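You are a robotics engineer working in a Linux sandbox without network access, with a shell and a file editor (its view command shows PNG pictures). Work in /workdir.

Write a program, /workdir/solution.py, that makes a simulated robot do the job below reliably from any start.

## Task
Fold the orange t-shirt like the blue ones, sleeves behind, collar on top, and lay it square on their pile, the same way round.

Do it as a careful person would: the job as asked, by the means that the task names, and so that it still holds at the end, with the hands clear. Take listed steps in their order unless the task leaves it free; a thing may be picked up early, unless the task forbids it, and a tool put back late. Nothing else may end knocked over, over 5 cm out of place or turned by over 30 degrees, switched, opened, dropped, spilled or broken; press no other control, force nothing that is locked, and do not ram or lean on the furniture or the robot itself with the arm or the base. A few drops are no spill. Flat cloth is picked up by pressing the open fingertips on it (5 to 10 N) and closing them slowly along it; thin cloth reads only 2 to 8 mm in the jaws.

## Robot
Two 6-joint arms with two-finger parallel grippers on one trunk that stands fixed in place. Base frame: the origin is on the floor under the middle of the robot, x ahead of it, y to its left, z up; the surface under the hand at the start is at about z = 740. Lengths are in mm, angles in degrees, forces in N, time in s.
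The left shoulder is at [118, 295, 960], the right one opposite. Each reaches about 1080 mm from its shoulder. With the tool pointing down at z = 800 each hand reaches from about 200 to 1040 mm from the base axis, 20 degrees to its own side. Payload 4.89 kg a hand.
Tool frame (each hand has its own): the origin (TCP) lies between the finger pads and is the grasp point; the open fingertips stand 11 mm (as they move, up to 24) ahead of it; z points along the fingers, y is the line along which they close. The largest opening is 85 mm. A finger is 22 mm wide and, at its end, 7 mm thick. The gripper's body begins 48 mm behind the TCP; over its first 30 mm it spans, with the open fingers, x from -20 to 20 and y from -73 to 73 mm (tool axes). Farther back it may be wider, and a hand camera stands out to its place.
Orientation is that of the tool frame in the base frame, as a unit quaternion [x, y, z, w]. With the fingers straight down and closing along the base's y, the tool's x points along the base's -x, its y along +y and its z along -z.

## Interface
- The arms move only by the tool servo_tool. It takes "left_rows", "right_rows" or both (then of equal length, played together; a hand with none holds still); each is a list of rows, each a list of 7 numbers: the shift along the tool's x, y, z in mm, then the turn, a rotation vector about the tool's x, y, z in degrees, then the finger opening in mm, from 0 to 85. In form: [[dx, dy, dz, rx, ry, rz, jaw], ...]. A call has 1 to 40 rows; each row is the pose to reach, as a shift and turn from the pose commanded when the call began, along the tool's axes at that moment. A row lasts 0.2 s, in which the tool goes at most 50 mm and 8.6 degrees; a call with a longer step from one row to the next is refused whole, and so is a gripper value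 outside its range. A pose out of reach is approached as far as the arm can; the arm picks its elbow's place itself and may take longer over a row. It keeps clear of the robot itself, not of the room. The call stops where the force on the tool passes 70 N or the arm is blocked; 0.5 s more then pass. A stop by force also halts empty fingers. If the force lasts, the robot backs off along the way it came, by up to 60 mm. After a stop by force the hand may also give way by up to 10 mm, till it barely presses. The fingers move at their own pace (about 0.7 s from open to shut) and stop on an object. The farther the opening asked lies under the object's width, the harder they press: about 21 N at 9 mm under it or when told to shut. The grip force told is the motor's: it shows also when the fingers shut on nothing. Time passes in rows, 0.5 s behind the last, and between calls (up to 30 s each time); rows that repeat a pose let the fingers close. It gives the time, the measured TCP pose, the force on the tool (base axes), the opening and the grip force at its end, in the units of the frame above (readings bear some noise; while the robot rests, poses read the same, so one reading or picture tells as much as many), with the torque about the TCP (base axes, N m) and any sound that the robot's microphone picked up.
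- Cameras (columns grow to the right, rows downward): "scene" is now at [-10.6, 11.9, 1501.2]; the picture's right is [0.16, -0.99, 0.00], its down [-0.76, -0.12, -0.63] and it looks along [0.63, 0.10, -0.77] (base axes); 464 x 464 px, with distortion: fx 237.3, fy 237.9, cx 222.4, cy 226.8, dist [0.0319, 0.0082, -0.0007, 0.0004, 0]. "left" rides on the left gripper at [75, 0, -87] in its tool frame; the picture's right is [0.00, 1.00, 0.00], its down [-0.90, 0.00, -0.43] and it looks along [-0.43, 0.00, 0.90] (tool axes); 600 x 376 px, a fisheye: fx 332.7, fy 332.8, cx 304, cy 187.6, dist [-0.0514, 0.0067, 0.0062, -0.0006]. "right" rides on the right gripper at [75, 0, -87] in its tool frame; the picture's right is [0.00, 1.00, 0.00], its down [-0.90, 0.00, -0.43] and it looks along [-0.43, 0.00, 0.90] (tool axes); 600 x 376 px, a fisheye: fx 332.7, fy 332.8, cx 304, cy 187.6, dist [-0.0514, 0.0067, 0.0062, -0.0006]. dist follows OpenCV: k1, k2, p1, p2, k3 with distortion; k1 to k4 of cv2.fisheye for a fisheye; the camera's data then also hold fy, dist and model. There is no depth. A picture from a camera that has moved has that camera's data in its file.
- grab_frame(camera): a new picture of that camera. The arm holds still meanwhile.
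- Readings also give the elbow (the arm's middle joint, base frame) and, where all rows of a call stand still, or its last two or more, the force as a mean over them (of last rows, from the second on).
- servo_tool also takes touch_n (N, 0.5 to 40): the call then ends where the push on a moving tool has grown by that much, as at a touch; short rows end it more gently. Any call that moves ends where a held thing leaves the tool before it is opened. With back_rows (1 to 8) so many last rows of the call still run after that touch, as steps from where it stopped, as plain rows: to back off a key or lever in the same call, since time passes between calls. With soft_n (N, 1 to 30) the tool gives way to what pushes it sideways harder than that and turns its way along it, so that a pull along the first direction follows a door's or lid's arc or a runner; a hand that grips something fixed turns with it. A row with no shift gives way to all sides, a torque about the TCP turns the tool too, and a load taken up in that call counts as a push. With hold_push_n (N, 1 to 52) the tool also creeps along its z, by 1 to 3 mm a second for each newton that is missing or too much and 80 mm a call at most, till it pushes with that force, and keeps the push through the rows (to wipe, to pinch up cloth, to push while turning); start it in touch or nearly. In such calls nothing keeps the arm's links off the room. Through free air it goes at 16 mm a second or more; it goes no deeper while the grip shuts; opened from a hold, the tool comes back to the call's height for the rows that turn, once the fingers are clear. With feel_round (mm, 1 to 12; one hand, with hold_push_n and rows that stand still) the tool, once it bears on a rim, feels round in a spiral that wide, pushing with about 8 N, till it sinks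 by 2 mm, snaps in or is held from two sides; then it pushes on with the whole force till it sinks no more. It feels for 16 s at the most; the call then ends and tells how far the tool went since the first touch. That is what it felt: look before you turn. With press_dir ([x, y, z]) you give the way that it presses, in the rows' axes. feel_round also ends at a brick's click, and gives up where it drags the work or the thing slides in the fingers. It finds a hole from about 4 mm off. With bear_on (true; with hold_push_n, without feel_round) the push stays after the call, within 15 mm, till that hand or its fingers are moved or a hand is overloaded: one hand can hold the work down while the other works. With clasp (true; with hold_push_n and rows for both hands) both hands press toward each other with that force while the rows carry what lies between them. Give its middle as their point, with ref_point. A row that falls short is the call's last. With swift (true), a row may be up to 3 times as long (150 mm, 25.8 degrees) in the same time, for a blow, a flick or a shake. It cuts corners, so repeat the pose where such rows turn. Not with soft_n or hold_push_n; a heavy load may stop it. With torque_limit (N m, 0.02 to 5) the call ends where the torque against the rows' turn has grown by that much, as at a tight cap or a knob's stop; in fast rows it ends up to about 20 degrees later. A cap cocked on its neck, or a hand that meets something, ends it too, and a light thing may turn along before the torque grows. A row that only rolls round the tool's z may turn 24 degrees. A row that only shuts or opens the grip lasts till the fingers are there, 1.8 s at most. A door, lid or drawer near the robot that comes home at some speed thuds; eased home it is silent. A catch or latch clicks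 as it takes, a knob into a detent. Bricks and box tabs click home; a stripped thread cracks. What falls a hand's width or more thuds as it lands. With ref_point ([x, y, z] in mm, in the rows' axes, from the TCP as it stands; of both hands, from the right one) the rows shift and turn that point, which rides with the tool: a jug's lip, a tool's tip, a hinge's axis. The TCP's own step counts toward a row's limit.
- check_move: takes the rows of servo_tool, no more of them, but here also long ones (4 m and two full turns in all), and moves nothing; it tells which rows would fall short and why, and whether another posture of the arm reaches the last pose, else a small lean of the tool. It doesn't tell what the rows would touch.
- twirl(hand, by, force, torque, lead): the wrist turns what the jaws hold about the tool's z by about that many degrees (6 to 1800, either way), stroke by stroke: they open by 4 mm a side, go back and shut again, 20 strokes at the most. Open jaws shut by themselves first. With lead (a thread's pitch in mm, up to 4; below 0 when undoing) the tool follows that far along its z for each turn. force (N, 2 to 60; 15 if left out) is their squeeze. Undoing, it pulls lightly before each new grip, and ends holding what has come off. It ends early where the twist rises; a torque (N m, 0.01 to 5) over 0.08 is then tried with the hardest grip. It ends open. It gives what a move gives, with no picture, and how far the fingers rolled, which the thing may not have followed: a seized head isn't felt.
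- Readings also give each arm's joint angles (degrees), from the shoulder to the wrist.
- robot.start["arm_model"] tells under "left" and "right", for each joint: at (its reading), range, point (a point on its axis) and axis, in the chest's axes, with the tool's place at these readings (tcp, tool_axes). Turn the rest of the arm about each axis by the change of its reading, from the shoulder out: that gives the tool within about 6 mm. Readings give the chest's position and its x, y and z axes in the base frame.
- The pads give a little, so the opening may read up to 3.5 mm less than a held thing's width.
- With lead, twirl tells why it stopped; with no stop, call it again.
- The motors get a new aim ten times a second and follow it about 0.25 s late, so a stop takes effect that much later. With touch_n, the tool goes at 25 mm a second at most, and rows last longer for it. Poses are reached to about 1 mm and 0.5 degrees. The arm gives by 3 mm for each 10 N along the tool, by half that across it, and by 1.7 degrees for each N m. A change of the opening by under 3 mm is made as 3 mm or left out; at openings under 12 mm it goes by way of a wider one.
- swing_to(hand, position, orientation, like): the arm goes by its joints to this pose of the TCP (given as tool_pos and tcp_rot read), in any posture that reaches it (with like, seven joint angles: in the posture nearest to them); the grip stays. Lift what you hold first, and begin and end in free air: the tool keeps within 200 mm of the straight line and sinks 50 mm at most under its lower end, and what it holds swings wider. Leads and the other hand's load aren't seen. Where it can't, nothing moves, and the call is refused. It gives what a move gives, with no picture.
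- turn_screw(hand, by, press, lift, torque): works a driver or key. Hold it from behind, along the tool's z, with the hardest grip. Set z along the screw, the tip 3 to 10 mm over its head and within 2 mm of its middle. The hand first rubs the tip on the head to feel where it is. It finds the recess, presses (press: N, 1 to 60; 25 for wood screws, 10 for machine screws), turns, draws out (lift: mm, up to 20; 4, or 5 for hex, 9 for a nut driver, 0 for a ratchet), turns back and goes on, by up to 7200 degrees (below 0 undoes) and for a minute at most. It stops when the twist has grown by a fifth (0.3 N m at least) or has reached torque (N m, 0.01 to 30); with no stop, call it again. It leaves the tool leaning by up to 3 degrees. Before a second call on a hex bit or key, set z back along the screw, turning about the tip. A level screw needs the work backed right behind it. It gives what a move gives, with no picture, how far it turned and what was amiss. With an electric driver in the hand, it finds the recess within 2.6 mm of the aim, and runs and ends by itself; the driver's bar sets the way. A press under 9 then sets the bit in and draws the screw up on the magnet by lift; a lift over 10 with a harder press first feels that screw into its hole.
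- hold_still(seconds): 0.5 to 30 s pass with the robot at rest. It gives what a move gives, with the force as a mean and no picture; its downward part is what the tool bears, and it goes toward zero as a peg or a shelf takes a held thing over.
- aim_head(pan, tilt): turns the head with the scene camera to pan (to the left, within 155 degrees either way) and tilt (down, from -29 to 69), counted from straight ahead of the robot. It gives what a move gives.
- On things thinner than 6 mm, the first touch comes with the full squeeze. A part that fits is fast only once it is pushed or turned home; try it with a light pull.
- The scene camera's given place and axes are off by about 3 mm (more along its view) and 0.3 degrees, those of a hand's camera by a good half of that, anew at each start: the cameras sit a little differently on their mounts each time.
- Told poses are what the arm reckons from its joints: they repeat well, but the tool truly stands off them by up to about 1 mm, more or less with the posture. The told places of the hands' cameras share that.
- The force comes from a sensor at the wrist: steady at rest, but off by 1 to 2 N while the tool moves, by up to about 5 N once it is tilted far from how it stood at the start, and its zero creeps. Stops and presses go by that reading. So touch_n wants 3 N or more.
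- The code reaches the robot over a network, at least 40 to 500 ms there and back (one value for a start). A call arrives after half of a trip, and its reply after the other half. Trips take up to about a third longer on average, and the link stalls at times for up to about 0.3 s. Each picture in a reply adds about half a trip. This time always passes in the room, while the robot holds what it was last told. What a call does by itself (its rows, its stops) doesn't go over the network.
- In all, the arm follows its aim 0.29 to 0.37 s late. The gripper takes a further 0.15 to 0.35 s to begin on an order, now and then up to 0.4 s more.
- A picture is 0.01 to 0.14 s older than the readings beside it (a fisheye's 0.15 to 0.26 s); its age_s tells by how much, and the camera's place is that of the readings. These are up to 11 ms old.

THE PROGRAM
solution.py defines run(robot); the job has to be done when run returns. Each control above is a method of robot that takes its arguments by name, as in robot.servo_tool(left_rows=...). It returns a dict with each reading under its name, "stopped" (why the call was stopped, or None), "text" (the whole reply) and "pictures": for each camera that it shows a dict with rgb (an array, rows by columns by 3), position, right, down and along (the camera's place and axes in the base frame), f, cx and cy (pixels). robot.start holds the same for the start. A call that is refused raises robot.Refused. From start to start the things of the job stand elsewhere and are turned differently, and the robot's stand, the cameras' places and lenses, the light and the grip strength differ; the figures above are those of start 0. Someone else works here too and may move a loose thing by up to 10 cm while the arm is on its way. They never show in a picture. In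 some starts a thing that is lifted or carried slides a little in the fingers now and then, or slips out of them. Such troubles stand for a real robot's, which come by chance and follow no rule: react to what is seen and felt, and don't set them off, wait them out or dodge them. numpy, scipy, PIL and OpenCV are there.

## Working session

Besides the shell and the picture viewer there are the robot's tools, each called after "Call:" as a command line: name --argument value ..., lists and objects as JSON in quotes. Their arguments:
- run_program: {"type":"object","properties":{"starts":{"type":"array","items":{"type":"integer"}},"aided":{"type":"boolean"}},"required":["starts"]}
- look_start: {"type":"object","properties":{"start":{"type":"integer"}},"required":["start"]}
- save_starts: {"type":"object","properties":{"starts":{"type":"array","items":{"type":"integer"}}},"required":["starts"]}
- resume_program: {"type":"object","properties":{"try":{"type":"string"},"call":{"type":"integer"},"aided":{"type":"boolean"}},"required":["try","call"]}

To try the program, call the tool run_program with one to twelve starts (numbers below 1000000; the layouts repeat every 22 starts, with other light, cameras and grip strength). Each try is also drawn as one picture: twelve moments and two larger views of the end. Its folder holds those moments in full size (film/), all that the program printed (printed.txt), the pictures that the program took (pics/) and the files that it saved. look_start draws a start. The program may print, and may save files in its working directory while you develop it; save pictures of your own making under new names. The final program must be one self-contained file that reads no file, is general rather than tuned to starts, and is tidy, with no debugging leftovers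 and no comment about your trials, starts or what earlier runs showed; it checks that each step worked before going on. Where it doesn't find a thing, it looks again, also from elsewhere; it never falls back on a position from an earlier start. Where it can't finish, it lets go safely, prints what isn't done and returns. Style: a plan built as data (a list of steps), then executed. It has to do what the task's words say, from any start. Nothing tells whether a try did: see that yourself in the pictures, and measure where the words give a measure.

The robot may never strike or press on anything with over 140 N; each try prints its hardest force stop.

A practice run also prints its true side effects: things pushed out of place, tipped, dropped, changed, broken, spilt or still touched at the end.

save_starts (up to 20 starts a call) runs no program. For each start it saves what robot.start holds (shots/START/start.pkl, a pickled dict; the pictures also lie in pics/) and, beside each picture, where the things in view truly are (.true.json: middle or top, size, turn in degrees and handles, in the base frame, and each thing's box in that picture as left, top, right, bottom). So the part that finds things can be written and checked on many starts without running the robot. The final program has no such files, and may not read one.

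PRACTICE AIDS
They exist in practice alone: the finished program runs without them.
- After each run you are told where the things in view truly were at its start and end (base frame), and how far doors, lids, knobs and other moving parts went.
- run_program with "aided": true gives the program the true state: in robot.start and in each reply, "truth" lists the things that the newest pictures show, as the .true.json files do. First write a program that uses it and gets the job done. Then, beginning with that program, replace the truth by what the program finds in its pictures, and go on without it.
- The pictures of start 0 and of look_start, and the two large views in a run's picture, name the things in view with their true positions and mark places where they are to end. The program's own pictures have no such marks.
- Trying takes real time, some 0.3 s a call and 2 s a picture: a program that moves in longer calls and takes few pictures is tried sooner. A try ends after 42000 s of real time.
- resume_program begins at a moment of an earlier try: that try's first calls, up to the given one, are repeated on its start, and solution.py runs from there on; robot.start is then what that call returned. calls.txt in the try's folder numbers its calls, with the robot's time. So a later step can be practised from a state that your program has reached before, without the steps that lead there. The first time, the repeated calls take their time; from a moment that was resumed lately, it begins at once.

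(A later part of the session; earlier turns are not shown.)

View /workdir/pics/a.png

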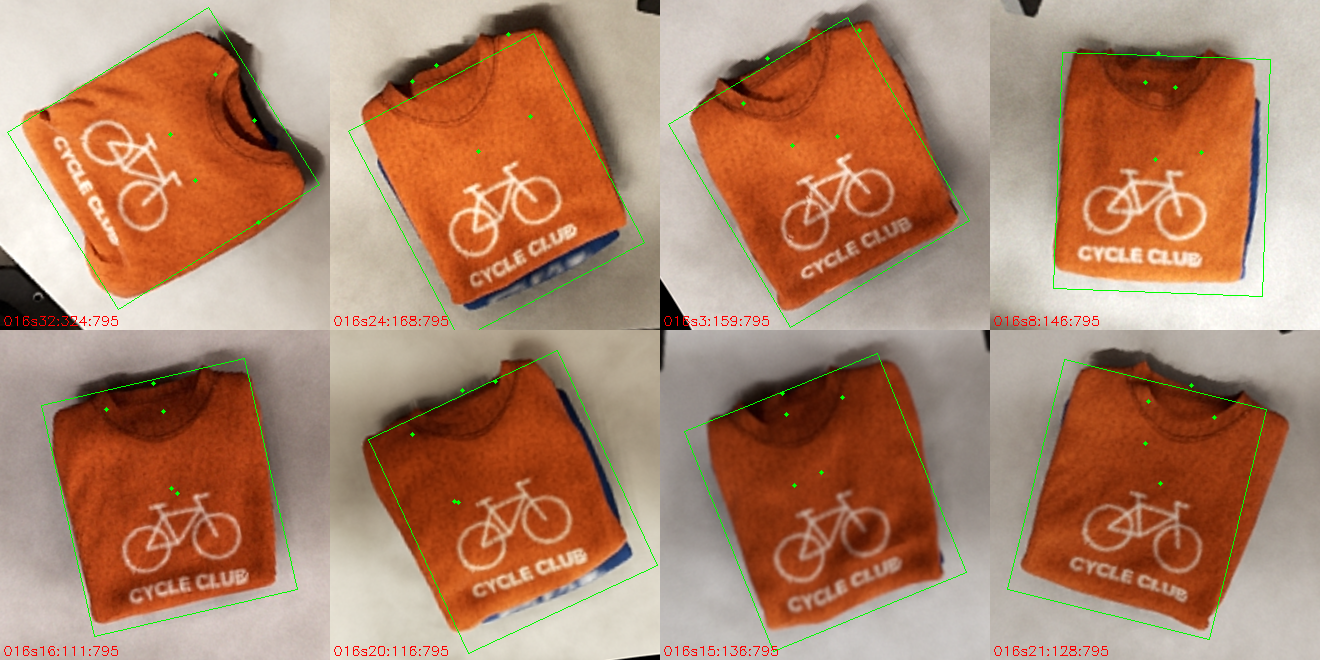

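```bash
cd /workdir; ls; ls dev; wc -l dev/*.py; cat dev/g_plan.py
```

```text
dev
old
old11
old12
old13
old14
old15
pics
runs
shots
solution.py
start0
a_base.py
b_see.py
brute.py
c_shirt.py
cam.py
d_move.py
dbg.py
dry.sh
dryall.sh
e1.py
e2.py
e3.py
e4.py
e5.py
e6.py
e_work.py
ends.py
f_jobs.py
fake.py
final.py
g_plan.py
head.txt
lib.py
m1.py
m2.py
mk.py
offs.py
replay.sh
sheet.py
sub.py
tables.pkl
v10.txt
v6.txt
v7.txt
v8.txt
v9.txt
xlib.py
zoom.py
zoomat.py
   233 dev/a_base.py
   262 dev/b_see.py
    10 dev/brute.py
    79 dev/c_shirt.py
    28 dev/cam.py
   185 dev/d_move.py
    90 dev/dbg.py
    18 dev/e1.py
    51 dev/e2.py
    38 dev/e3.py
   131 dev/e4.py
     7 dev/e5.py
   112 dev/e6.py
   240 dev/e_work.py
    11 dev/ends.py
   106 dev/f_jobs.py
   111 dev/fake.py
     6 dev/final.py
   523 dev/g_plan.py
    14 dev/lib.py
    13 dev/m1.py
    13 dev/m2.py
     5 dev/mk.py
     8 dev/offs.py
    11 dev/sheet.py
     5 dev/sub.py
    52 dev/xlib.py
    20 dev/zoom.py
    11 dev/zoomat.py
  2393 total
# ---------------------------------------------------------------- the table and the pile

FULL_REACH = 1085.0
NEAT = 20.0


def survey(work):
    view, shirt, pile = work.search()
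    work.table = find_table(view, shirt | pile)
    work.whereabouts, work.pile_top = MAP_PLACES[shirt].mean(0), TABLE_Z + 40
    work.measure_pile(MAP_PLACES[pile].mean(0))
    note("table", work.table.origin.round(), work.table.size.round(), "pile", work.pile.origin.round(), round(heading(work.pile.ahead), 1), work.pile.size.round(), work.pile_top)


def check_survey(work):
    if work.table.depth(work.pile.origin) < 0:
        raise Setback("the pile does not seem to be on the table")


def pile_within_reach(work):
    """The pile's rectangle, slid along one of its axes if a hand cannot reach over its collar end."""
    spots = [work.pile.place((work.pile.size[0] / 2 - 10, side * FOLD_SPOT)) for side in (1, -1)]
    to_base = max((work.arm[h].base[:2] - spot for h, spot in zip(HANDS, spots)), key=np.linalg.norm)
    short, way = np.linalg.norm(to_base) - FULL_REACH, work.pile.axis_along(to_base)
    if short < 0:
        return work.pile
    return Frame(work.pile.origin + (short + 15) / (way @ unit(to_base)) * way, work.pile.ahead, work.pile.size)


def draw_pile_near(work):
    work.measure_pile(work.pile.origin)
    before, goal = work.pile, pile_within_reach(work)
    if goal is not before:
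        work.push_pile(goal.origin - before.origin)
        work.measure_pile(goal.origin)
        work.pile_drawn += work.pile.origin - before.origin
        note("drawn", (goal.origin - before.origin).round(), (work.pile.origin - before.origin).round(), round(heading(work.pile.ahead) - heading(before.ahead), 1), work.pile.size.round())


def check_reach(work):
    if pile_within_reach(work) is not work.pile:
        raise Setback("the pile is beyond the reach of one hand")


# ---------------------------------------------------------------- opening the shirt out

def misses(border, places):
    return cKDTree(border).query(places)[0]


def shirt_frame(work):
    """The shirt's frame if enough of it lies open to tell, else None."""
    sight = work.sight or work.look()
    misfit, shirt = (0.0, fit_pattern(sight.border, pattern(), work.shirt.ahead, work.on_table)) if work.shirt else find_shoulder(sight.border)
    stray = np.sum(sight.mask & ~grown(filled(shirt.place(WHOLE_SHIRT)), 40)) / sight.mask.sum()
    note("shoulder", round(misfit, 1), round(stray, 3), misses(sight.border, shirt.place([SEAM, COLLAR, COLLAR * MIRROR, SEAM * MIRROR])).round())
    return shirt if misfit < 6 and stray < 0.08 else None


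def free_shoulders(work):
    """The shirt's frame if its collar and both shoulders lie open on the table, else None."""
    shirt = shirt_frame(work)
    if shirt:
        marks = shirt.place([SEAM, COLLAR, COLLAR * MIRROR, SEAM * MIRROR])
        if misses(work.sight.border, marks).max() < (18 if work.shirt else 45) and work.pile.depth(marks).max() < -12:
            return shirt
    return None


def face_up(sight, shirt):
    chest = shirt.between((-250, -90), (-120, 90)).depth(MAP_PLACES) > 0
    return max(np.sum(ink(view, sight.mask) & chest) for view in sight.views) * CELL**2 > 600


def strain(work, pairs, orders=(HANDS, HANDS[::-1])):
    """A rough measure of how hard it is for the hands to be at these pairs of places."""
    def one(hand, places):
        away = np.linalg.norm(places - work.arm[hand].base[:2], axis=1)
        return (np.maximum(away - 780, 0) / 140) ** 3 + (np.maximum(400 - away, 0) / 90) ** 3 + np.maximum(away - 1070, 0)

    return min(np.sum(one(a, pairs[:, 0]) + one(b, pairs[:, 1])) for a, b in orders)


def overhang(work, places):
    """How far places stand out over the table's near edge."""
    return -work.table.local(places)[..., 0].min() - work.table.size[0] / 2


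def free_places(work, shape, borne, cost):
    """Frames, all unlike, in which a shape fits beside the pile with the points `borne` on the table; the cheapest first."""
    rim, found, beds = resample(np.vstack([shape, shape[:1]]), 25.0), [], []
    room = work.table.between(-work.table.size / 2 - (200, 0), work.table.size / 2)
    for from_edge, from_pile, angle in product(range(100, 520, 15), range(200, 620, 12), range(0, 360, 10)):
        ahead = direction(heading(work.table.ahead) + angle)
        bed = Frame(work.open_place(from_edge, from_pile) - rim[:, 0].mean() * ahead, ahead)
        if min(work.table.depth(bed.place(borne)).min(), room.depth(bed.place(shape)).min()) > 12 and work.pile.depth(bed.place(rim)).max() < -8:
            found.append(bed)
    for bed in sorted(found, key=cost):
        if len(beds) < 28 and all(np.linalg.norm(bed.origin - b.origin) > 50 or bed.ahead @ b.ahead < 0.97 for b in beds):
            beds.append(bed)
    return beds


def fetch(work):
    """Takes the shirt by its middle off the pile, or from wherever it lies awkwardly, to the free part of the table."""
    places, depth = MAP_PLACES[work.sight.mask], CELL * ndimage.distance_transform_edt(work.sight.mask)[work.sight.mask]
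    place = places[np.argmax(np.minimum(depth, abs(work.pile.depth(places))))]
    z, goal = work.surface_under(place), work.open_place(230, 300, 520)
    track = [pose(place, z + 150), pose((place + goal) / 2, z + 500), pose(goal, z + 500), pose(goal + 100 * work.table.left, TABLE_Z + 110, jaw=60)]
    paths = paths_of(work.plan([(Pinch(place, work.table.left, 44.0, (30, 60, 90), z), track)]), "the shirt")
    work.pinch(paths, heaped=True)
    work.bring(part(paths, 2, -3), [30, 60, 60, 60])
    work.let_go(paths)
    work.whereabouts, work.tried = goal, []


def draw_out(work, corners):
    """Lifts the shirt by a corner and draws it over the table, so that the opposite corner trails behind; gives the pinch."""
    for corner, from_edge in product(corners, (170, 110, 60)):
        pinch = corner_pinch(corner, 15.0, 40.0)
        track = [pose(work.open_place(from_edge, s, 480), TABLE_Z + z) for s, z in ((130, 400), (60, 630), (100, 560), (380, 300), (700, 80))]
        paths = work.plan_pinches({"left": (pinch, [pose(pinch.place, TABLE_Z + 70)] + track)})[1]
        if paths:
            work.pinch(paths)
            work.bring(part(paths, 2, 5), [35, 70, 70])
            work.whereabouts = work.open_place(170, 300, 480)
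            work.bring(part(paths, 5))
            return pinch._replace(place=work.at["left"][:2], line=direction(heading(pinch.line) + work.at["left"][3] - paths["left"][1][3]))
    return None


def trailing_corners(work):
    sight = work.look()
    away = np.linalg.norm(sight.border - work.at["left"][:2], axis=1)
    return corners_of(sight, 24, away / 1500 - np.maximum(away.max() - 60 - away, 0) / 100)[:3]


def spread(work, pinches):
    """Stretches the shirt between two corners and lays it down; tells whether they were within reach."""
    gap, middle = min(np.linalg.norm(pinches[0].place - pinches[1].place), 440), (pinches[0].place + pinches[1].place) / 2
    lines = {h: heading(pinch.line) for h, pinch in zip(HANDS, pinches)}
    hang, lay = [(-360, 390, 0)], [(-360, 345, 0), (-45, 40, 0), (0, 12, 40)]
    ends = np.array([[(0, 250), (0, -250)], [(-360, 250), (-360, -250)]])

    def handiness(bed):
        return strain(work, bed.place(ends), [HANDS]) + 2 * (1 - bed.ahead @ work.table.ahead)

    def tracks(bed, gap, stations):
        return {h: [pose(bed.place((at, side * gap / 2)), TABLE_Z + z, wrap(heading(side * bed.ahead) - 25 * side - lines[h]), jaw=jaw)
                    for at, z, jaw in stations] for h, side in zip(HANDS, (1, -1))}

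    shape = np.array([(20, 270), (-360, 230), (-360, -230), (20, -270)])
    for bed in free_places(work, shape, shape, handiness)[:5]:
        lifted = bridged([[pose(pinch.place + 8 * unit(middle - pinch.place), TABLE_Z + 80)] + track
                          for pinch, track in zip(pinches, tracks(bed, gap, hang).values())], 0)
        paths = work.plan_pinches({h: (None if h in work.holding else pinch, track + tracks(bed, 500, lay)[h])
                                   for h, pinch, track in zip(HANDS, pinches, lifted)})[1]
        if paths:
            break
    else:
        return False
    note("spread", bed.origin.round(), round(heading(bed.ahead)))
    work.pinch(paths)
    work.bring(part(paths, 2, 6), [35, 70, 70, 70])
    for _ in range(10):
        lines = {h: lines[h] + work.at[h][3] - paths[h][1][3] for h in HANDS}
        pull = (work.force("right") - work.force("left"))[:2] @ bed.left / 2
        if pull > 1.5 or gap > 510:
            break
        gap += 35 if pull < 0.7 else 20
        paths = work.plan_onward(tracks(bed, gap, hang))
        work.bring(part(paths, 2))
    note("gap", round(gap), round(pull, 1))
    gap = min(gap - np.clip(4 * pull, 0, 30), 510)
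    paths = work.plan_onward(*(tracks(bed, gap - slack, lay) for slack in (0, 12, 30, 60)))
    work.bring(part(paths, 2, -3), [45, 55, 30])
    work.tried = [work.at[h][:2] for h in HANDS]
    work.let_go(paths)
    work.whereabouts = bed.place((-150, 0))
    return True


def holds(work):
    """The pairs of corners (for the left and the right hand) and the single corners to open the shirt by, the best first.

    The sleeve that the left hand holds decides which face comes up; corners that have just been held lead nowhere new.
    """
    sight, shirt = work.sight or work.look(), shirt_frame(work)
    corners = [c for c in corners_of(sight, 40) if work.pile.depth(c.place) < -40 and work.table.depth(c.place) > 10]
    sharp = sorted((c for c in corners if c.bluntness < 0.37), key=lambda c: -c.place @ work.table.left)
    openness = sight.mask.sum() * CELL**2 / cv2.contourArea(WHOLE_SHIRT.astype(np.float32))

    def near(corner, places):
        return any(np.linalg.norm(corner.place - place) < 120 for place in places)

    def at(mark, side):
        return [c for c in sharp if near(c, [shirt.place(mark * (1, side))])]

    def span(pair):
        return np.linalg.norm(pair[0].place - pair[1].place)

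    def on_a_cuff(corner):
        return openness > 0.3 and corner.bluntness < 0.38 and near(corner, [c.place for c in sharp if c is not corner])

    pairs, leading = combinations(sharp, 2) if openness > 0.55 else [], []
    if shirt and openness > 0.55:
        side = 1 if face_up(sight, shirt) else -1
        leading = [c for c in at(SLEEVE_TIP, side) if not near(c, work.tried[:1])]
        pairs = product(leading, at(HEM, -side))
    pairs = [pair for pair in pairs if span(pair) > 430 and not all(near(c, work.tried) for c in pair)]
    note("area", sight.mask.sum() * 4, openness > 0.55, [c.place.round().tolist() for c in leading], len(pairs))
    return (sorted(pairs, key=lambda pair: (near(pair[0], work.tried), span(pair)), reverse=True),
            leading + sorted((c for c in corners if not near(c, work.tried)), key=on_a_cuff, reverse=True))


def open_out(work):
    """Spreads the shirt between two far corners; held by a sleeve and the hem, it lays its collar open."""
    if not work.spoilt and free_shoulders(work):
        return
    pairs, singles = holds(work)
    work.shirt, work.on_pile, work.spoilt = None, False, False
    if any(spread(work, [corner_pinch(c, 13.0) for c in pair]) for pair in pairs):
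        return
    held = draw_out(work, singles)
    if held is None:
        fetch(work)
    elif not any(spread(work, (held, corner_pinch(c))) for c in trailing_corners(work)):
        raise Setback("the trailing corner is out of reach")


def check_open(work):
    snap((work.sight or work.look()).views[0], "open", [], [work.sight.border], work.sight.mask)
    if not free_shoulders(work):
        raise Setback("the collar does not lie open yet")


# ---------------------------------------------------------------- laying it flat and folding it

def near_side(work, bed):
    return 1 if bed.left @ work.table.ahead < 0 else -1


def pulled_near(work, bed):
    """The bed with its near fold line along the table's near edge, or None if it does not lie that way."""
    side = near_side(work, bed)
    if side * bed.ahead @ work.table.left < 0.9:
        return None
    from_pile = (bed.place((HEM[0] / 2, 0)) - work.open_place(0, 0)) @ work.table.left
    middle = work.open_place(work.pile.size[1] / 2 - 5, max(from_pile, 30 - HEM[0] / 2))
    return Frame(middle - HEM[0] / 2 * side * work.table.left, side * work.table.left)


def beds_for(work, arriving):
    """Frames in which to lay the shirt flat, the handiest first; `arriving` is the way it would point without a turn."""
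    hem, hold = HEM[0], top_edge(SHOULDER_SPOTS[0])
    laying, halving = ([(p, p * MIRROR) for p in np.array(points)] for points in ([hold, (hem - LAY_DRAGS[0], hold[1])], [(0, 80), (hem, 80)]))
    borne, rim, later_pile = np.array([HEM, (-135, 225)]), resample(WHOLE_SHIRT, 25.0), pile_within_reach(work)
    packet = Frame((hem / 4, 0), (1, 0), work.pile.size).rim()[::12]
    orders = [order for order, sign in ((HANDS, 1), (HANDS[::-1], -1)) if sign * arriving[0] > -0.4]

    def handiness(bed):
        near = np.array([[SLEEVE_TIP, HEM]]) * (1, near_side(work, bed))
        later = min(more + strain(work, b.place(near * MIRROR)) + strain(work, b.place(halving)) for more, b in ((0, bed), (4, pulled_near(work, bed))) if b)
        return (0.5 * strain(work, bed.place(laying), orders) + strain(work, bed.place(near)) + later
                + 0.1 * max(overhang(work, bed.place(WHOLE_SHIRT)) + 12, 0) + 0.1 * max(work.pile.depth(bed.place(rim)).max() + 30, 0)
                + 0.3 * max(later_pile.depth(bed.place(packet)).max() + 20, 0) + 4 * max(bed.ahead @ work.pile.ahead - 0.5, 0))

    return free_places(work, np.vstack([WHOLE_SHIRT[:9], (hem - 15, 0), WHOLE_SHIRT[9:]]), np.vstack([borne, borne * MIRROR]), handiness)


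def plan_carry(work, packet, border):
    return work.plan(pile_jobs(packet, border, pile_within_reach(work), work.pile_top))


def plan_side(work, jobs):
    """A side's fold as (cost, paths): with both hands at once, or else beginning with the sleeve alone."""
    cost, paths = work.plan(jobs)
    if paths or len(jobs) == 1:
        return cost, paths
    hem, sleeve = (work.plan([job]) for job in jobs)
    return 150 + hem[0] + sleeve[0], sleeve[1]


def folding_cost(work, bed):
    """What the folds and the way to the pile would cost from that bed, and the nearer bed if it pays to pull the shirt there."""
    w, side, best = work.pile.size[1] / 2, near_side(work, bed), (np.inf, None)
    for pulled in dict.fromkeys((None, pulled_near(work, bed))):
        then, total = pulled or bed, 25.0 if pulled else 0.0
        packet = then.between((HEM[0] / 2, -w), (0, w))
        for plan in (partial(plan_side, work, side_jobs(then, work.on_table(then.place(pattern()), FINGER_ROOM), -side, w)),
                     partial(work.plan, half_jobs(then, then.place(pattern(w, w)), w)),
                     partial(plan_side, work, side_jobs(bed, work.on_table(bed.place(pattern()), FINGER_ROOM), side, w, pulled)),
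                     partial(plan_carry, work, packet, packet.rim())):
            if total < best[0]:
                total += plan()[0]
        best = min(best, (total, pulled), key=lambda b: b[0])
    return best


def lay_flat(work):
    shirt = free_shoulders(work)
    if not shirt:
        raise Spoilt("the shoulders do not lie open")
    best, turned = (np.inf, None, None), face_up(work.sight, shirt)
    spot = SHOULDER_SPOTS[work.lays % len(SHOULDER_SPOTS)]
    work.lays += 1
    for rank, bed in enumerate(beds_for(work, -shirt.ahead if turned else shirt.ahead)):
        if best[0] < 55 + 12 * rank:
            break
        for drag in LAY_DRAGS:
            cost, paths = work.plan(shoulder_jobs(shirt, work.sight.border, bed, turned, spot, drag))
            if paths:
                break
        cost += LAY_DRAGS[0] - drag + 0.8 * max(overhang(work, bed.place(WHOLE_SHIRT)) + 12, 0)
        if cost < best[0]:
            best = min(best, (cost + folding_cost(work, bed)[0], paths, bed), key=lambda b: b[0])
        note("bed", bed.origin.round(), round(heading(bed.ahead)), round(cost, 1), round(best[0], 1), turned)
    paths, bed = paths_of(best, "lay the shirt flat"), best[2]
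    work.pinch(paths)
    work.bring(part(paths, 2, 6), [30, 60, 60, 60])
    work.bring(part(paths, 6, -3), [45, 55, 55, 30])
    work.let_go(paths)
    work.shirt, work.whereabouts, work.near_side, work.tried = bed, bed.place((HEM[0] / 2, 0)), near_side(work, bed), []


def locate(work, *folds):
    """Fits the pattern, with one of these numbers of sides folded in, to the shirt as it lies; gives its border."""
    border, w, fits = (work.sight or work.look()).border, work.pile.size[1] / 2, []
    for count in folds:
        shape = pattern(*[w if count > 0 else np.inf, w if count > 1 else np.inf][::work.near_side])
        frame = fit_pattern(border, shape, work.shirt.ahead, work.on_table)
        fits.append((np.percentile(misses(border, work.on_table(frame.place(resample(shape, 8.0)))), 60), frame))
    misfit, work.shirt = min(fits, key=lambda fit: fit[0])
    if misfit > 16:
        raise Spoilt("the shirt has lost its shape")
    return border


def check_flat(work):
    border = locate(work, 0)
    top, body = ([p * m for p in np.array(points) for m in (1, MIRROR)] for points in (
        [COLLAR, top_edge(110)], [(-300, HEM[1]), (-430, HEM[1]), (HEM[0], 120), (HEM[0], 40)]))
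    note("flat", misses(border, work.shirt.place(top)).round(), misses(border, work.shirt.place(body)).round())
    snap(work.sight.views[0], "flat", [], [work.shirt.place(pattern())], work.sight.mask)
    if face_up(work.sight, work.shirt):
        raise Setback("the shirt lies face up")
    if any(misses(border, work.on_table(work.shirt.place(marks))).max() > most for marks, most in ((top, 22), (body, 30))):
        raise Setback("the shirt does not lie flat")


def fold(work, plan, purpose):
    note("cost", round(plan[0], 1), plan[1] and [(h[0], p[1, 3:6].round().tolist(), p[-4, 3:6].round().tolist()) for h, p in plan[1].items()])
    paths = paths_of(plan, purpose)
    work.pinch(paths)
    work.bring(part(paths, 2, -3), 40.0)
    work.let_go(paths)


def left_to_fold(work, count, bed=None):
    border = work.on_table((work.sight or work.look()).border, FINGER_ROOM)
    return side_jobs(work.shirt, border, work.near_side * (1, -1)[count - 1], work.pile.size[1] / 2, bed)


def fold_side(work, count):
    if not work.sight:
        locate(work, count - 1, count)
    bed = folding_cost(work, work.shirt)[1] if count == 1 and len(left_to_fold(work, count)) == 2 else None
    jobs = left_to_fold(work, count, bed)
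    if jobs:
        fold(work, plan_side(work, jobs), "fold the side in")
    work.shirt = bed or work.shirt
    work.whereabouts = work.shirt.place((HEM[0] / 2, 0))


def check_side(work, count):
    border = locate(work, count)
    note("side", [[round(work.shirt.local(crossing(work.shirt, border, 0, -at, side))[1]) for at in range(60, 470, 65)] for side in (1, -1)])
    snap(work.sight.views[0], "side", [], [work.shirt.place(pattern(*[work.pile.size[1] / 2] * 2))], work.sight.mask)
    if left_to_fold(work, count):
        raise Setback("something still sticks out at the side")


def fold_in_half(work):
    border = locate(work, 2)
    fold(work, work.plan(half_jobs(work.shirt, border, work.pile.size[1] / 2)), "fold the shirt in half")
    work.whereabouts = work.shirt.place((HEM[0] / 4, 0))


def find_packet(work):
    """The rectangle of the folded shirt, with what hangs over the table's edge."""
    packet = box_of((work.sight or work.look(TABLE_Z + 12, above=True)).border, work.shirt.ahead)
    if overhang(work, packet.corners()[:2].mean(0)) > 0:
        return packet.between(-packet.size / 2, (-HEM[0] / 2 - packet.size[0] / 2, packet.size[1] / 2))
    return packet


def check_packet(work):
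    packet = find_packet(work)
    note("packet", packet.size.round(), round(wrap(heading(packet.ahead) - heading(work.shirt.ahead)), 1))
    snap(work.sight.views[0], "half", [], [packet.rim()], work.sight.mask)
    if abs(packet.size - work.pile.size).max() > 40:
        raise Spoilt("the folded shirt is not the size of the blue ones")


# ---------------------------------------------------------------- onto the pile

def lay_on_pile(work):
    if work.on_pile:
        return
    packet = find_packet(work)
    plan = plan_carry(work, packet, work.sight.border)
    note("cost", round(plan[0], 1), plan[1] and [(h[0], p[1, 3:6].round().tolist(), p[-7, 3:6].round().tolist(), p[-4, 3:6].round().tolist()) for h, p in plan[1].items()])
    paths = paths_of(plan, "lay the shirt on the pile")
    sides = [np.sign(work.pile.local(path[-4])[1]) for path in paths.values()]
    work.pinch(paths)
    work.bring(part(paths, 2, -7), [25] + [60] * 5)
    for _ in range(3):
        before = work.pile
        if not work.pile_has_moved([work.view(camera, work.pile_top - 10) for camera in (*paths, "scene")]):
            break
        turn = wrap(heading(work.pile.ahead) - heading(before.ahead))
        paths = work.plan_onward(dict(zip(paths, pile_tracks(packet, work.pile, work.pile_top, sides, turn))))
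        work.bring(part(paths, 2, -7))
    work.bring(part(paths, -7, -3), [30, 40, 40, 20])
    work.let_go(paths)
    work.whereabouts, work.on_pile = work.pile.origin, True


def packet_on_pile(work):
    """The rectangle of the shirt on the pile, which must show its print."""
    sight = work.sight or work.look(work.pile_top + 14, above=True)
    packet = folded_frame(sight.views[0], sight.mask)
    snap(sight.views[0], "end", [], [work.pile.rim()], sight.mask)
    if packet is None:
        raise Spoilt("the shirt does not lie face up")
    return packet


def check_on_pile(work):
    """Compares the shirt with the blue ones, whose rounded ends measure a little short."""
    packet, sight = packet_on_pile(work), work.sight
    work.pile_has_moved([View(sight.views[0].picture, work.pile_top - 10, work.balls())])
    model = Frame(work.pile.origin, work.pile.ahead, work.pile.size + (12, 2))
    edges = model.local(extent(model, sight.border).corners()) - model.local(model.corners())
    down, aside = print_place(sight.views[0], sight.mask, packet) - work.pile_print
    note("END size", (packet.size - model.size).round(), "ends", edges[[0, 2]].round().tolist(), "turn", round(heading(packet.ahead) - heading(work.pile.ahead), 1), "out", round(-fit_rectangle(sight.border).depth(sight.border).min()), "fill", round(sight.mask.sum() * 4 / packet.size.prod(), 2), "print", round(down), round(aside))
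    if abs(edges).max() > NEAT or abs(wrap(heading(packet.ahead) - heading(model.ahead))) > 6:
        raise Spoilt("the shirt does not lie square on the pile")
    if abs(packet.size - model.size).max() > NEAT or fit_rectangle(sight.border).depth(sight.border).min() < -STICKING_OUT:
        raise Spoilt("the shirt has not kept its shape")
    if down > STICKING_OUT or abs(aside) > NEAT:
        raise Spoilt("the collar is not in the middle of the top edge")


def put_pile_back(work):
    """Undoes the pushes on the pile; where the shirt covers the pile, the shirt shows how far it went."""
    if np.linalg.norm(work.pile_drawn) < NEAT:
        return
    before, way = work.pile, work.pile.axis_along(work.pile_drawn)
    shift = -(work.pile_drawn @ way) * way
    if work.on_pile:
        packet, work.whereabouts = packet_on_pile(work), before.origin + shift
        work.push_pile(shift)
        moved = packet_on_pile(work)
        work.pile = Frame(moved.place(packet.local(before.origin)), packet.axes @ before.ahead @ moved.axes, before.size)
    else:
        work.push_pile(shift)
        work.measure_pile(before.origin + shift)
    work.pile_drawn += work.pile.origin - before.origin
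    note("back", work.pile_drawn.round())


def check_pile_back(work):
    if np.linalg.norm(work.pile_drawn) >= NEAT:
        raise Setback("the pile is not back in its place")
    if work.on_pile:
        check_on_pile(work)


# ---------------------------------------------------------------- the plan

# A step is tried so many times; if it has not worked by then, the work is taken up again at an earlier step, if any.
Step = namedtuple("Step", "name action check tries resume_at", defaults=(None,))
AFRESH = "open the shirt out"

PLAN = [
    Step("find the table, the pile and the shirt", survey, check_survey, 3),
    Step(AFRESH, open_out, check_open, 25),
    Step("have the pile in its own place", put_pile_back, check_pile_back, 4),
    Step("lay the shirt flat, face down", lay_flat, check_flat, 4, AFRESH),
    Step("fold one side and its sleeve in", partial(fold_side, count=1), partial(check_side, count=1), 3, AFRESH),
    Step("fold the other side and its sleeve in", partial(fold_side, count=2), partial(check_side, count=2), 3, AFRESH),
    Step("fold the shirt in half", fold_in_half, check_packet, 3, AFRESH),
    Step("have the pile within reach of both hands", draw_pile_near, check_reach, 4),
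    Step("lay the shirt square on the pile, collar on top", lay_on_pile, check_on_pile, 3, AFRESH),
    Step("leave the pile where it stood", put_pile_back, check_pile_back, 4, AFRESH),
]
LAST_FRESH_START, TIME_LIMIT = 480.0, 700.0


def run(robot):
    robot = dev_start(robot)
    work, names, index, tries = Worker(robot), [step.name for step in PLAN], 0, 0
    while index < len(PLAN):
        step = PLAN[index]
        try:
            step.action(work)
            step.check(work)
            dev_spoil(index)
            index, tries = index + 1, 0
        except (Setback, robot.Refused) as setback:
            print(f"Setback ({step.name}): {setback}.")
            note("SETBACK", setback)
            work.free_hands()
            tries += 1
            stuck = tries == step.tries or isinstance(setback, Spoilt) and step.resume_at
            if stuck and step.resume_at and work.reading["t"] < LAST_FRESH_START:
                index, tries, work.spoilt, work.sight = names.index(step.resume_at), 0, True, None
            elif stuck or work.reading["t"] > TIME_LIMIT:
                with suppress(Setback, robot.Refused):
                    put_pile_back(work)
                print("Not done:", "; ".join(names[index:]))
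                return
```

```bash
cd /workdir; cat dev/f_jobs.py
```

```text
# ---------------------------------------------------------------- pinches and tracks
# A job is a pinch and the track of poses along which the pinched cloth is then taken.

SHOULDER_SPOTS = (172.0, 160.0, 148.0)
FOLD_SPOT = 60.0
LAY_DRAGS = (50.0, 12.0)
STICKING_OUT = 15.0
FINGER_ROOM = 18.0

# A corner's bluntness is the share of a disc about it that is cloth.
Corner = namedtuple("Corner", "place inward bluntness")


def edge_pinch(point, inward, bite, jaw, plays=(20,), z=TABLE_Z):
    """A pinch across an edge, with the inner finger `bite` mm in from it."""
    return Pinch(point + (bite - jaw / 2) * inward, inward, jaw, plays, z)


def corner_pinch(corner, bite=11.0, jaw=32.0):
    return Pinch(corner.place + bite * corner.inward, left_of(corner.inward), jaw, (35,))


def corners_of(sight, radius, bonus=0.0):
    """The corners of the cloth, the sharpest first."""
    shares = value_at(cv2.filter2D(sight.mask.astype(np.float32), -1, disc(radius) / disc(radius).sum()), sight.border)
    found = []
    for i in np.argsort(shares - bonus):
        if len(found) < 6 and all(np.linalg.norm(sight.border[i] - corner.place) > 50 for corner in found):
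            found.append(Corner(sight.border[i], way_into(sight.mask, sight.border[i]), shares[i]))
    return found


def lay_track(end, way, depth, drag, turn, floor, leans=(0.0, 0.0), clear=50.0):
    """Lays down cloth that hangs `depth` deep: it touches with its lower end and is drawn out along `way`."""
    def at(hanging, behind, jaw=0.0):
        return pose(end - (min(hanging, depth) + behind) * way, floor + hanging, turn, -way * np.interp(depth - hanging, (0, depth), leans), jaw)

    return [at(depth + clear, drag), at(depth, drag), at(depth / 2, 0.5 * drag), at(30, 0.15 * drag), at(0, 0, 34.0)]


def fold_track(pinch, on_line, way, land, arch, lean, jaw, turn=0.0):
    """Takes an edge over a fold line, in an arch that is too low to lift the rest."""
    to_line = (on_line - pinch.place) @ way
    flap = max(to_line - pinch.jaw / 2, 20.0)
    shift = (to_line + np.sqrt(max(flap**2 - land**2, 0)) + 3) * way
    track = [pose(pinch.place + shift * (1 - np.cos(np.pi * s)) / 2, TABLE_Z + land * s**0.5 + max(arch * flap, 22) * np.sin(np.pi * s), turn, -lean * s * way)
             for s in np.linspace(0, 1, 9)[1:]]
    return track[:-1] + [changed(track[-1], jaw=jaw)]


def shoulder_jobs(shirt, border, bed, face_up, spot, drag):
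    """Takes the shirt by its shoulders, so far from its middle, and lays it face down in the frame `bed`."""
    pinches, tracks, flip = [], [], -1 if face_up else 1
    turn = wrap(heading(bed.ahead) - heading(flip * shirt.ahead))
    for side in (1, -1):
        hold = top_edge(side * spot)
        pinch = edge_pinch(nearest(border, shirt.place(hold)), unit(-shirt.ahead - 0.45 * side * shirt.left), 24.0, 34.0)
        end = bed.place((hold + (-18, 4 * side)) * (1, flip))
        pinches.append(pinch)
        tracks.append([pose(pinch.place, TABLE_Z + 60)]
                      + lay_track(end, bed.ahead, hold[0] - HEM[0] - 5, drag, turn - side * (24 - 6 * flip), TABLE_Z + 10, clear=drag))
    return list(zip(pinches, bridged(tracks, 0)))


def side_jobs(shirt, border, side, half_width, bed=None):
    """Folds in what lies beyond one side's fold line, by the hem and the sleeve; first it may pull the shirt into another bed."""
    outward, local = side * shirt.left, shirt.local(border) * (1, side)
    lower = local[:, 0] < 0.6 * HEM[0]
    corner = shirt.local(outermost(border[lower], outward - shirt.ahead))
    points = crossing(shirt, border, 0, corner[0] + 13, side), outermost(border[~lower], outward + 0.1 * shirt.ahead)
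    goal, jobs = bed or shirt, []
    turn = wrap(heading(goal.ahead) - heading(shirt.ahead))
    for point, bite in zip(points, (18.0, 24.0)):
        beyond = side * shirt.local(point)[1] - half_width
        if beyond > STICKING_OUT or bed:
            pinch = edge_pinch(point, -outward, np.clip(beyond, 14, bite), 30.0, (20, 50, 80))
            pulled = pinch._replace(place=goal.place(shirt.local(pinch.place)))
            pull = [pose(pinch.place, TABLE_Z + 14), pose(pulled.place - 10 * side * goal.left, TABLE_Z + 14, turn)] if bed else []
            jobs.append((pinch, pull + fold_track(pulled, goal.place((0, side * (half_width - inset(shirt.local(point)[0])))), -side * goal.left, 14.0, 0.8, 40.0, 24.0, turn)))
    return jobs


def half_jobs(shirt, border, half_width):
    """Folds the hem up to the collar, or to where the pattern has it if it hangs over the table's edge."""
    top, hem = (np.mean([shirt.local(crossing(shirt, border, 1, side * COLLAR[1], end))[0] for side in (1, -1)]) for end in (1, -1))
    middle = shirt.place(((hem + (top if top > -22 else 0)) / 2, 0))
    pinches = [edge_pinch(crossing(shirt, border, 1, side * (half_width - inset(HEM[0]) - 13), -1), shirt.ahead, 24.0, 36.0, (20, 50)) for side in (1, -1)]
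    return [(pinch, fold_track(pinch, middle, shirt.ahead, 24.0, 0.7, 25.0, 36.0)) for pinch in pinches]


def pile_tracks(packet, pile, pile_top, sides, turn):
    """Lays the packet, which hangs by its fold, on the pile from the collar's end; a track for each of these sides."""
    ends = [pile.place((19 - pile.size[0] / 2, side * (FOLD_SPOT + 1) + 4)) for side in sides]
    return [lay_track(end, -pile.ahead, packet.size[0] - 28, 8.0, turn, pile_top + 19, (10, 35), 30.0) for end in ends]


def pile_jobs(packet, border, pile, pile_top):
    """Takes the packet by its fold and turns it over onto the pile."""
    depth, turn = packet.size[0] - 20, wrap(heading(pile.ahead) - heading(-packet.ahead))
    lift = (0.05, TABLE_Z + 50), (0.45, TABLE_Z + 0.9 * depth), (0.7, pile_top + depth + 30)
    pinches = [edge_pinch(crossing(packet, border, 1, side * FOLD_SPOT, -1), packet.ahead, 36.0, 50.0, (10,)) for side in (-1, 1)]
    tracks = [[pose(pinch.place + share * depth * packet.ahead, height) for share, height in lift] + track
              for pinch, track in zip(pinches, pile_tracks(packet, pile, pile_top, (1, -1), turn))]
    return list(zip(pinches, bridged(tracks, 2)))
```

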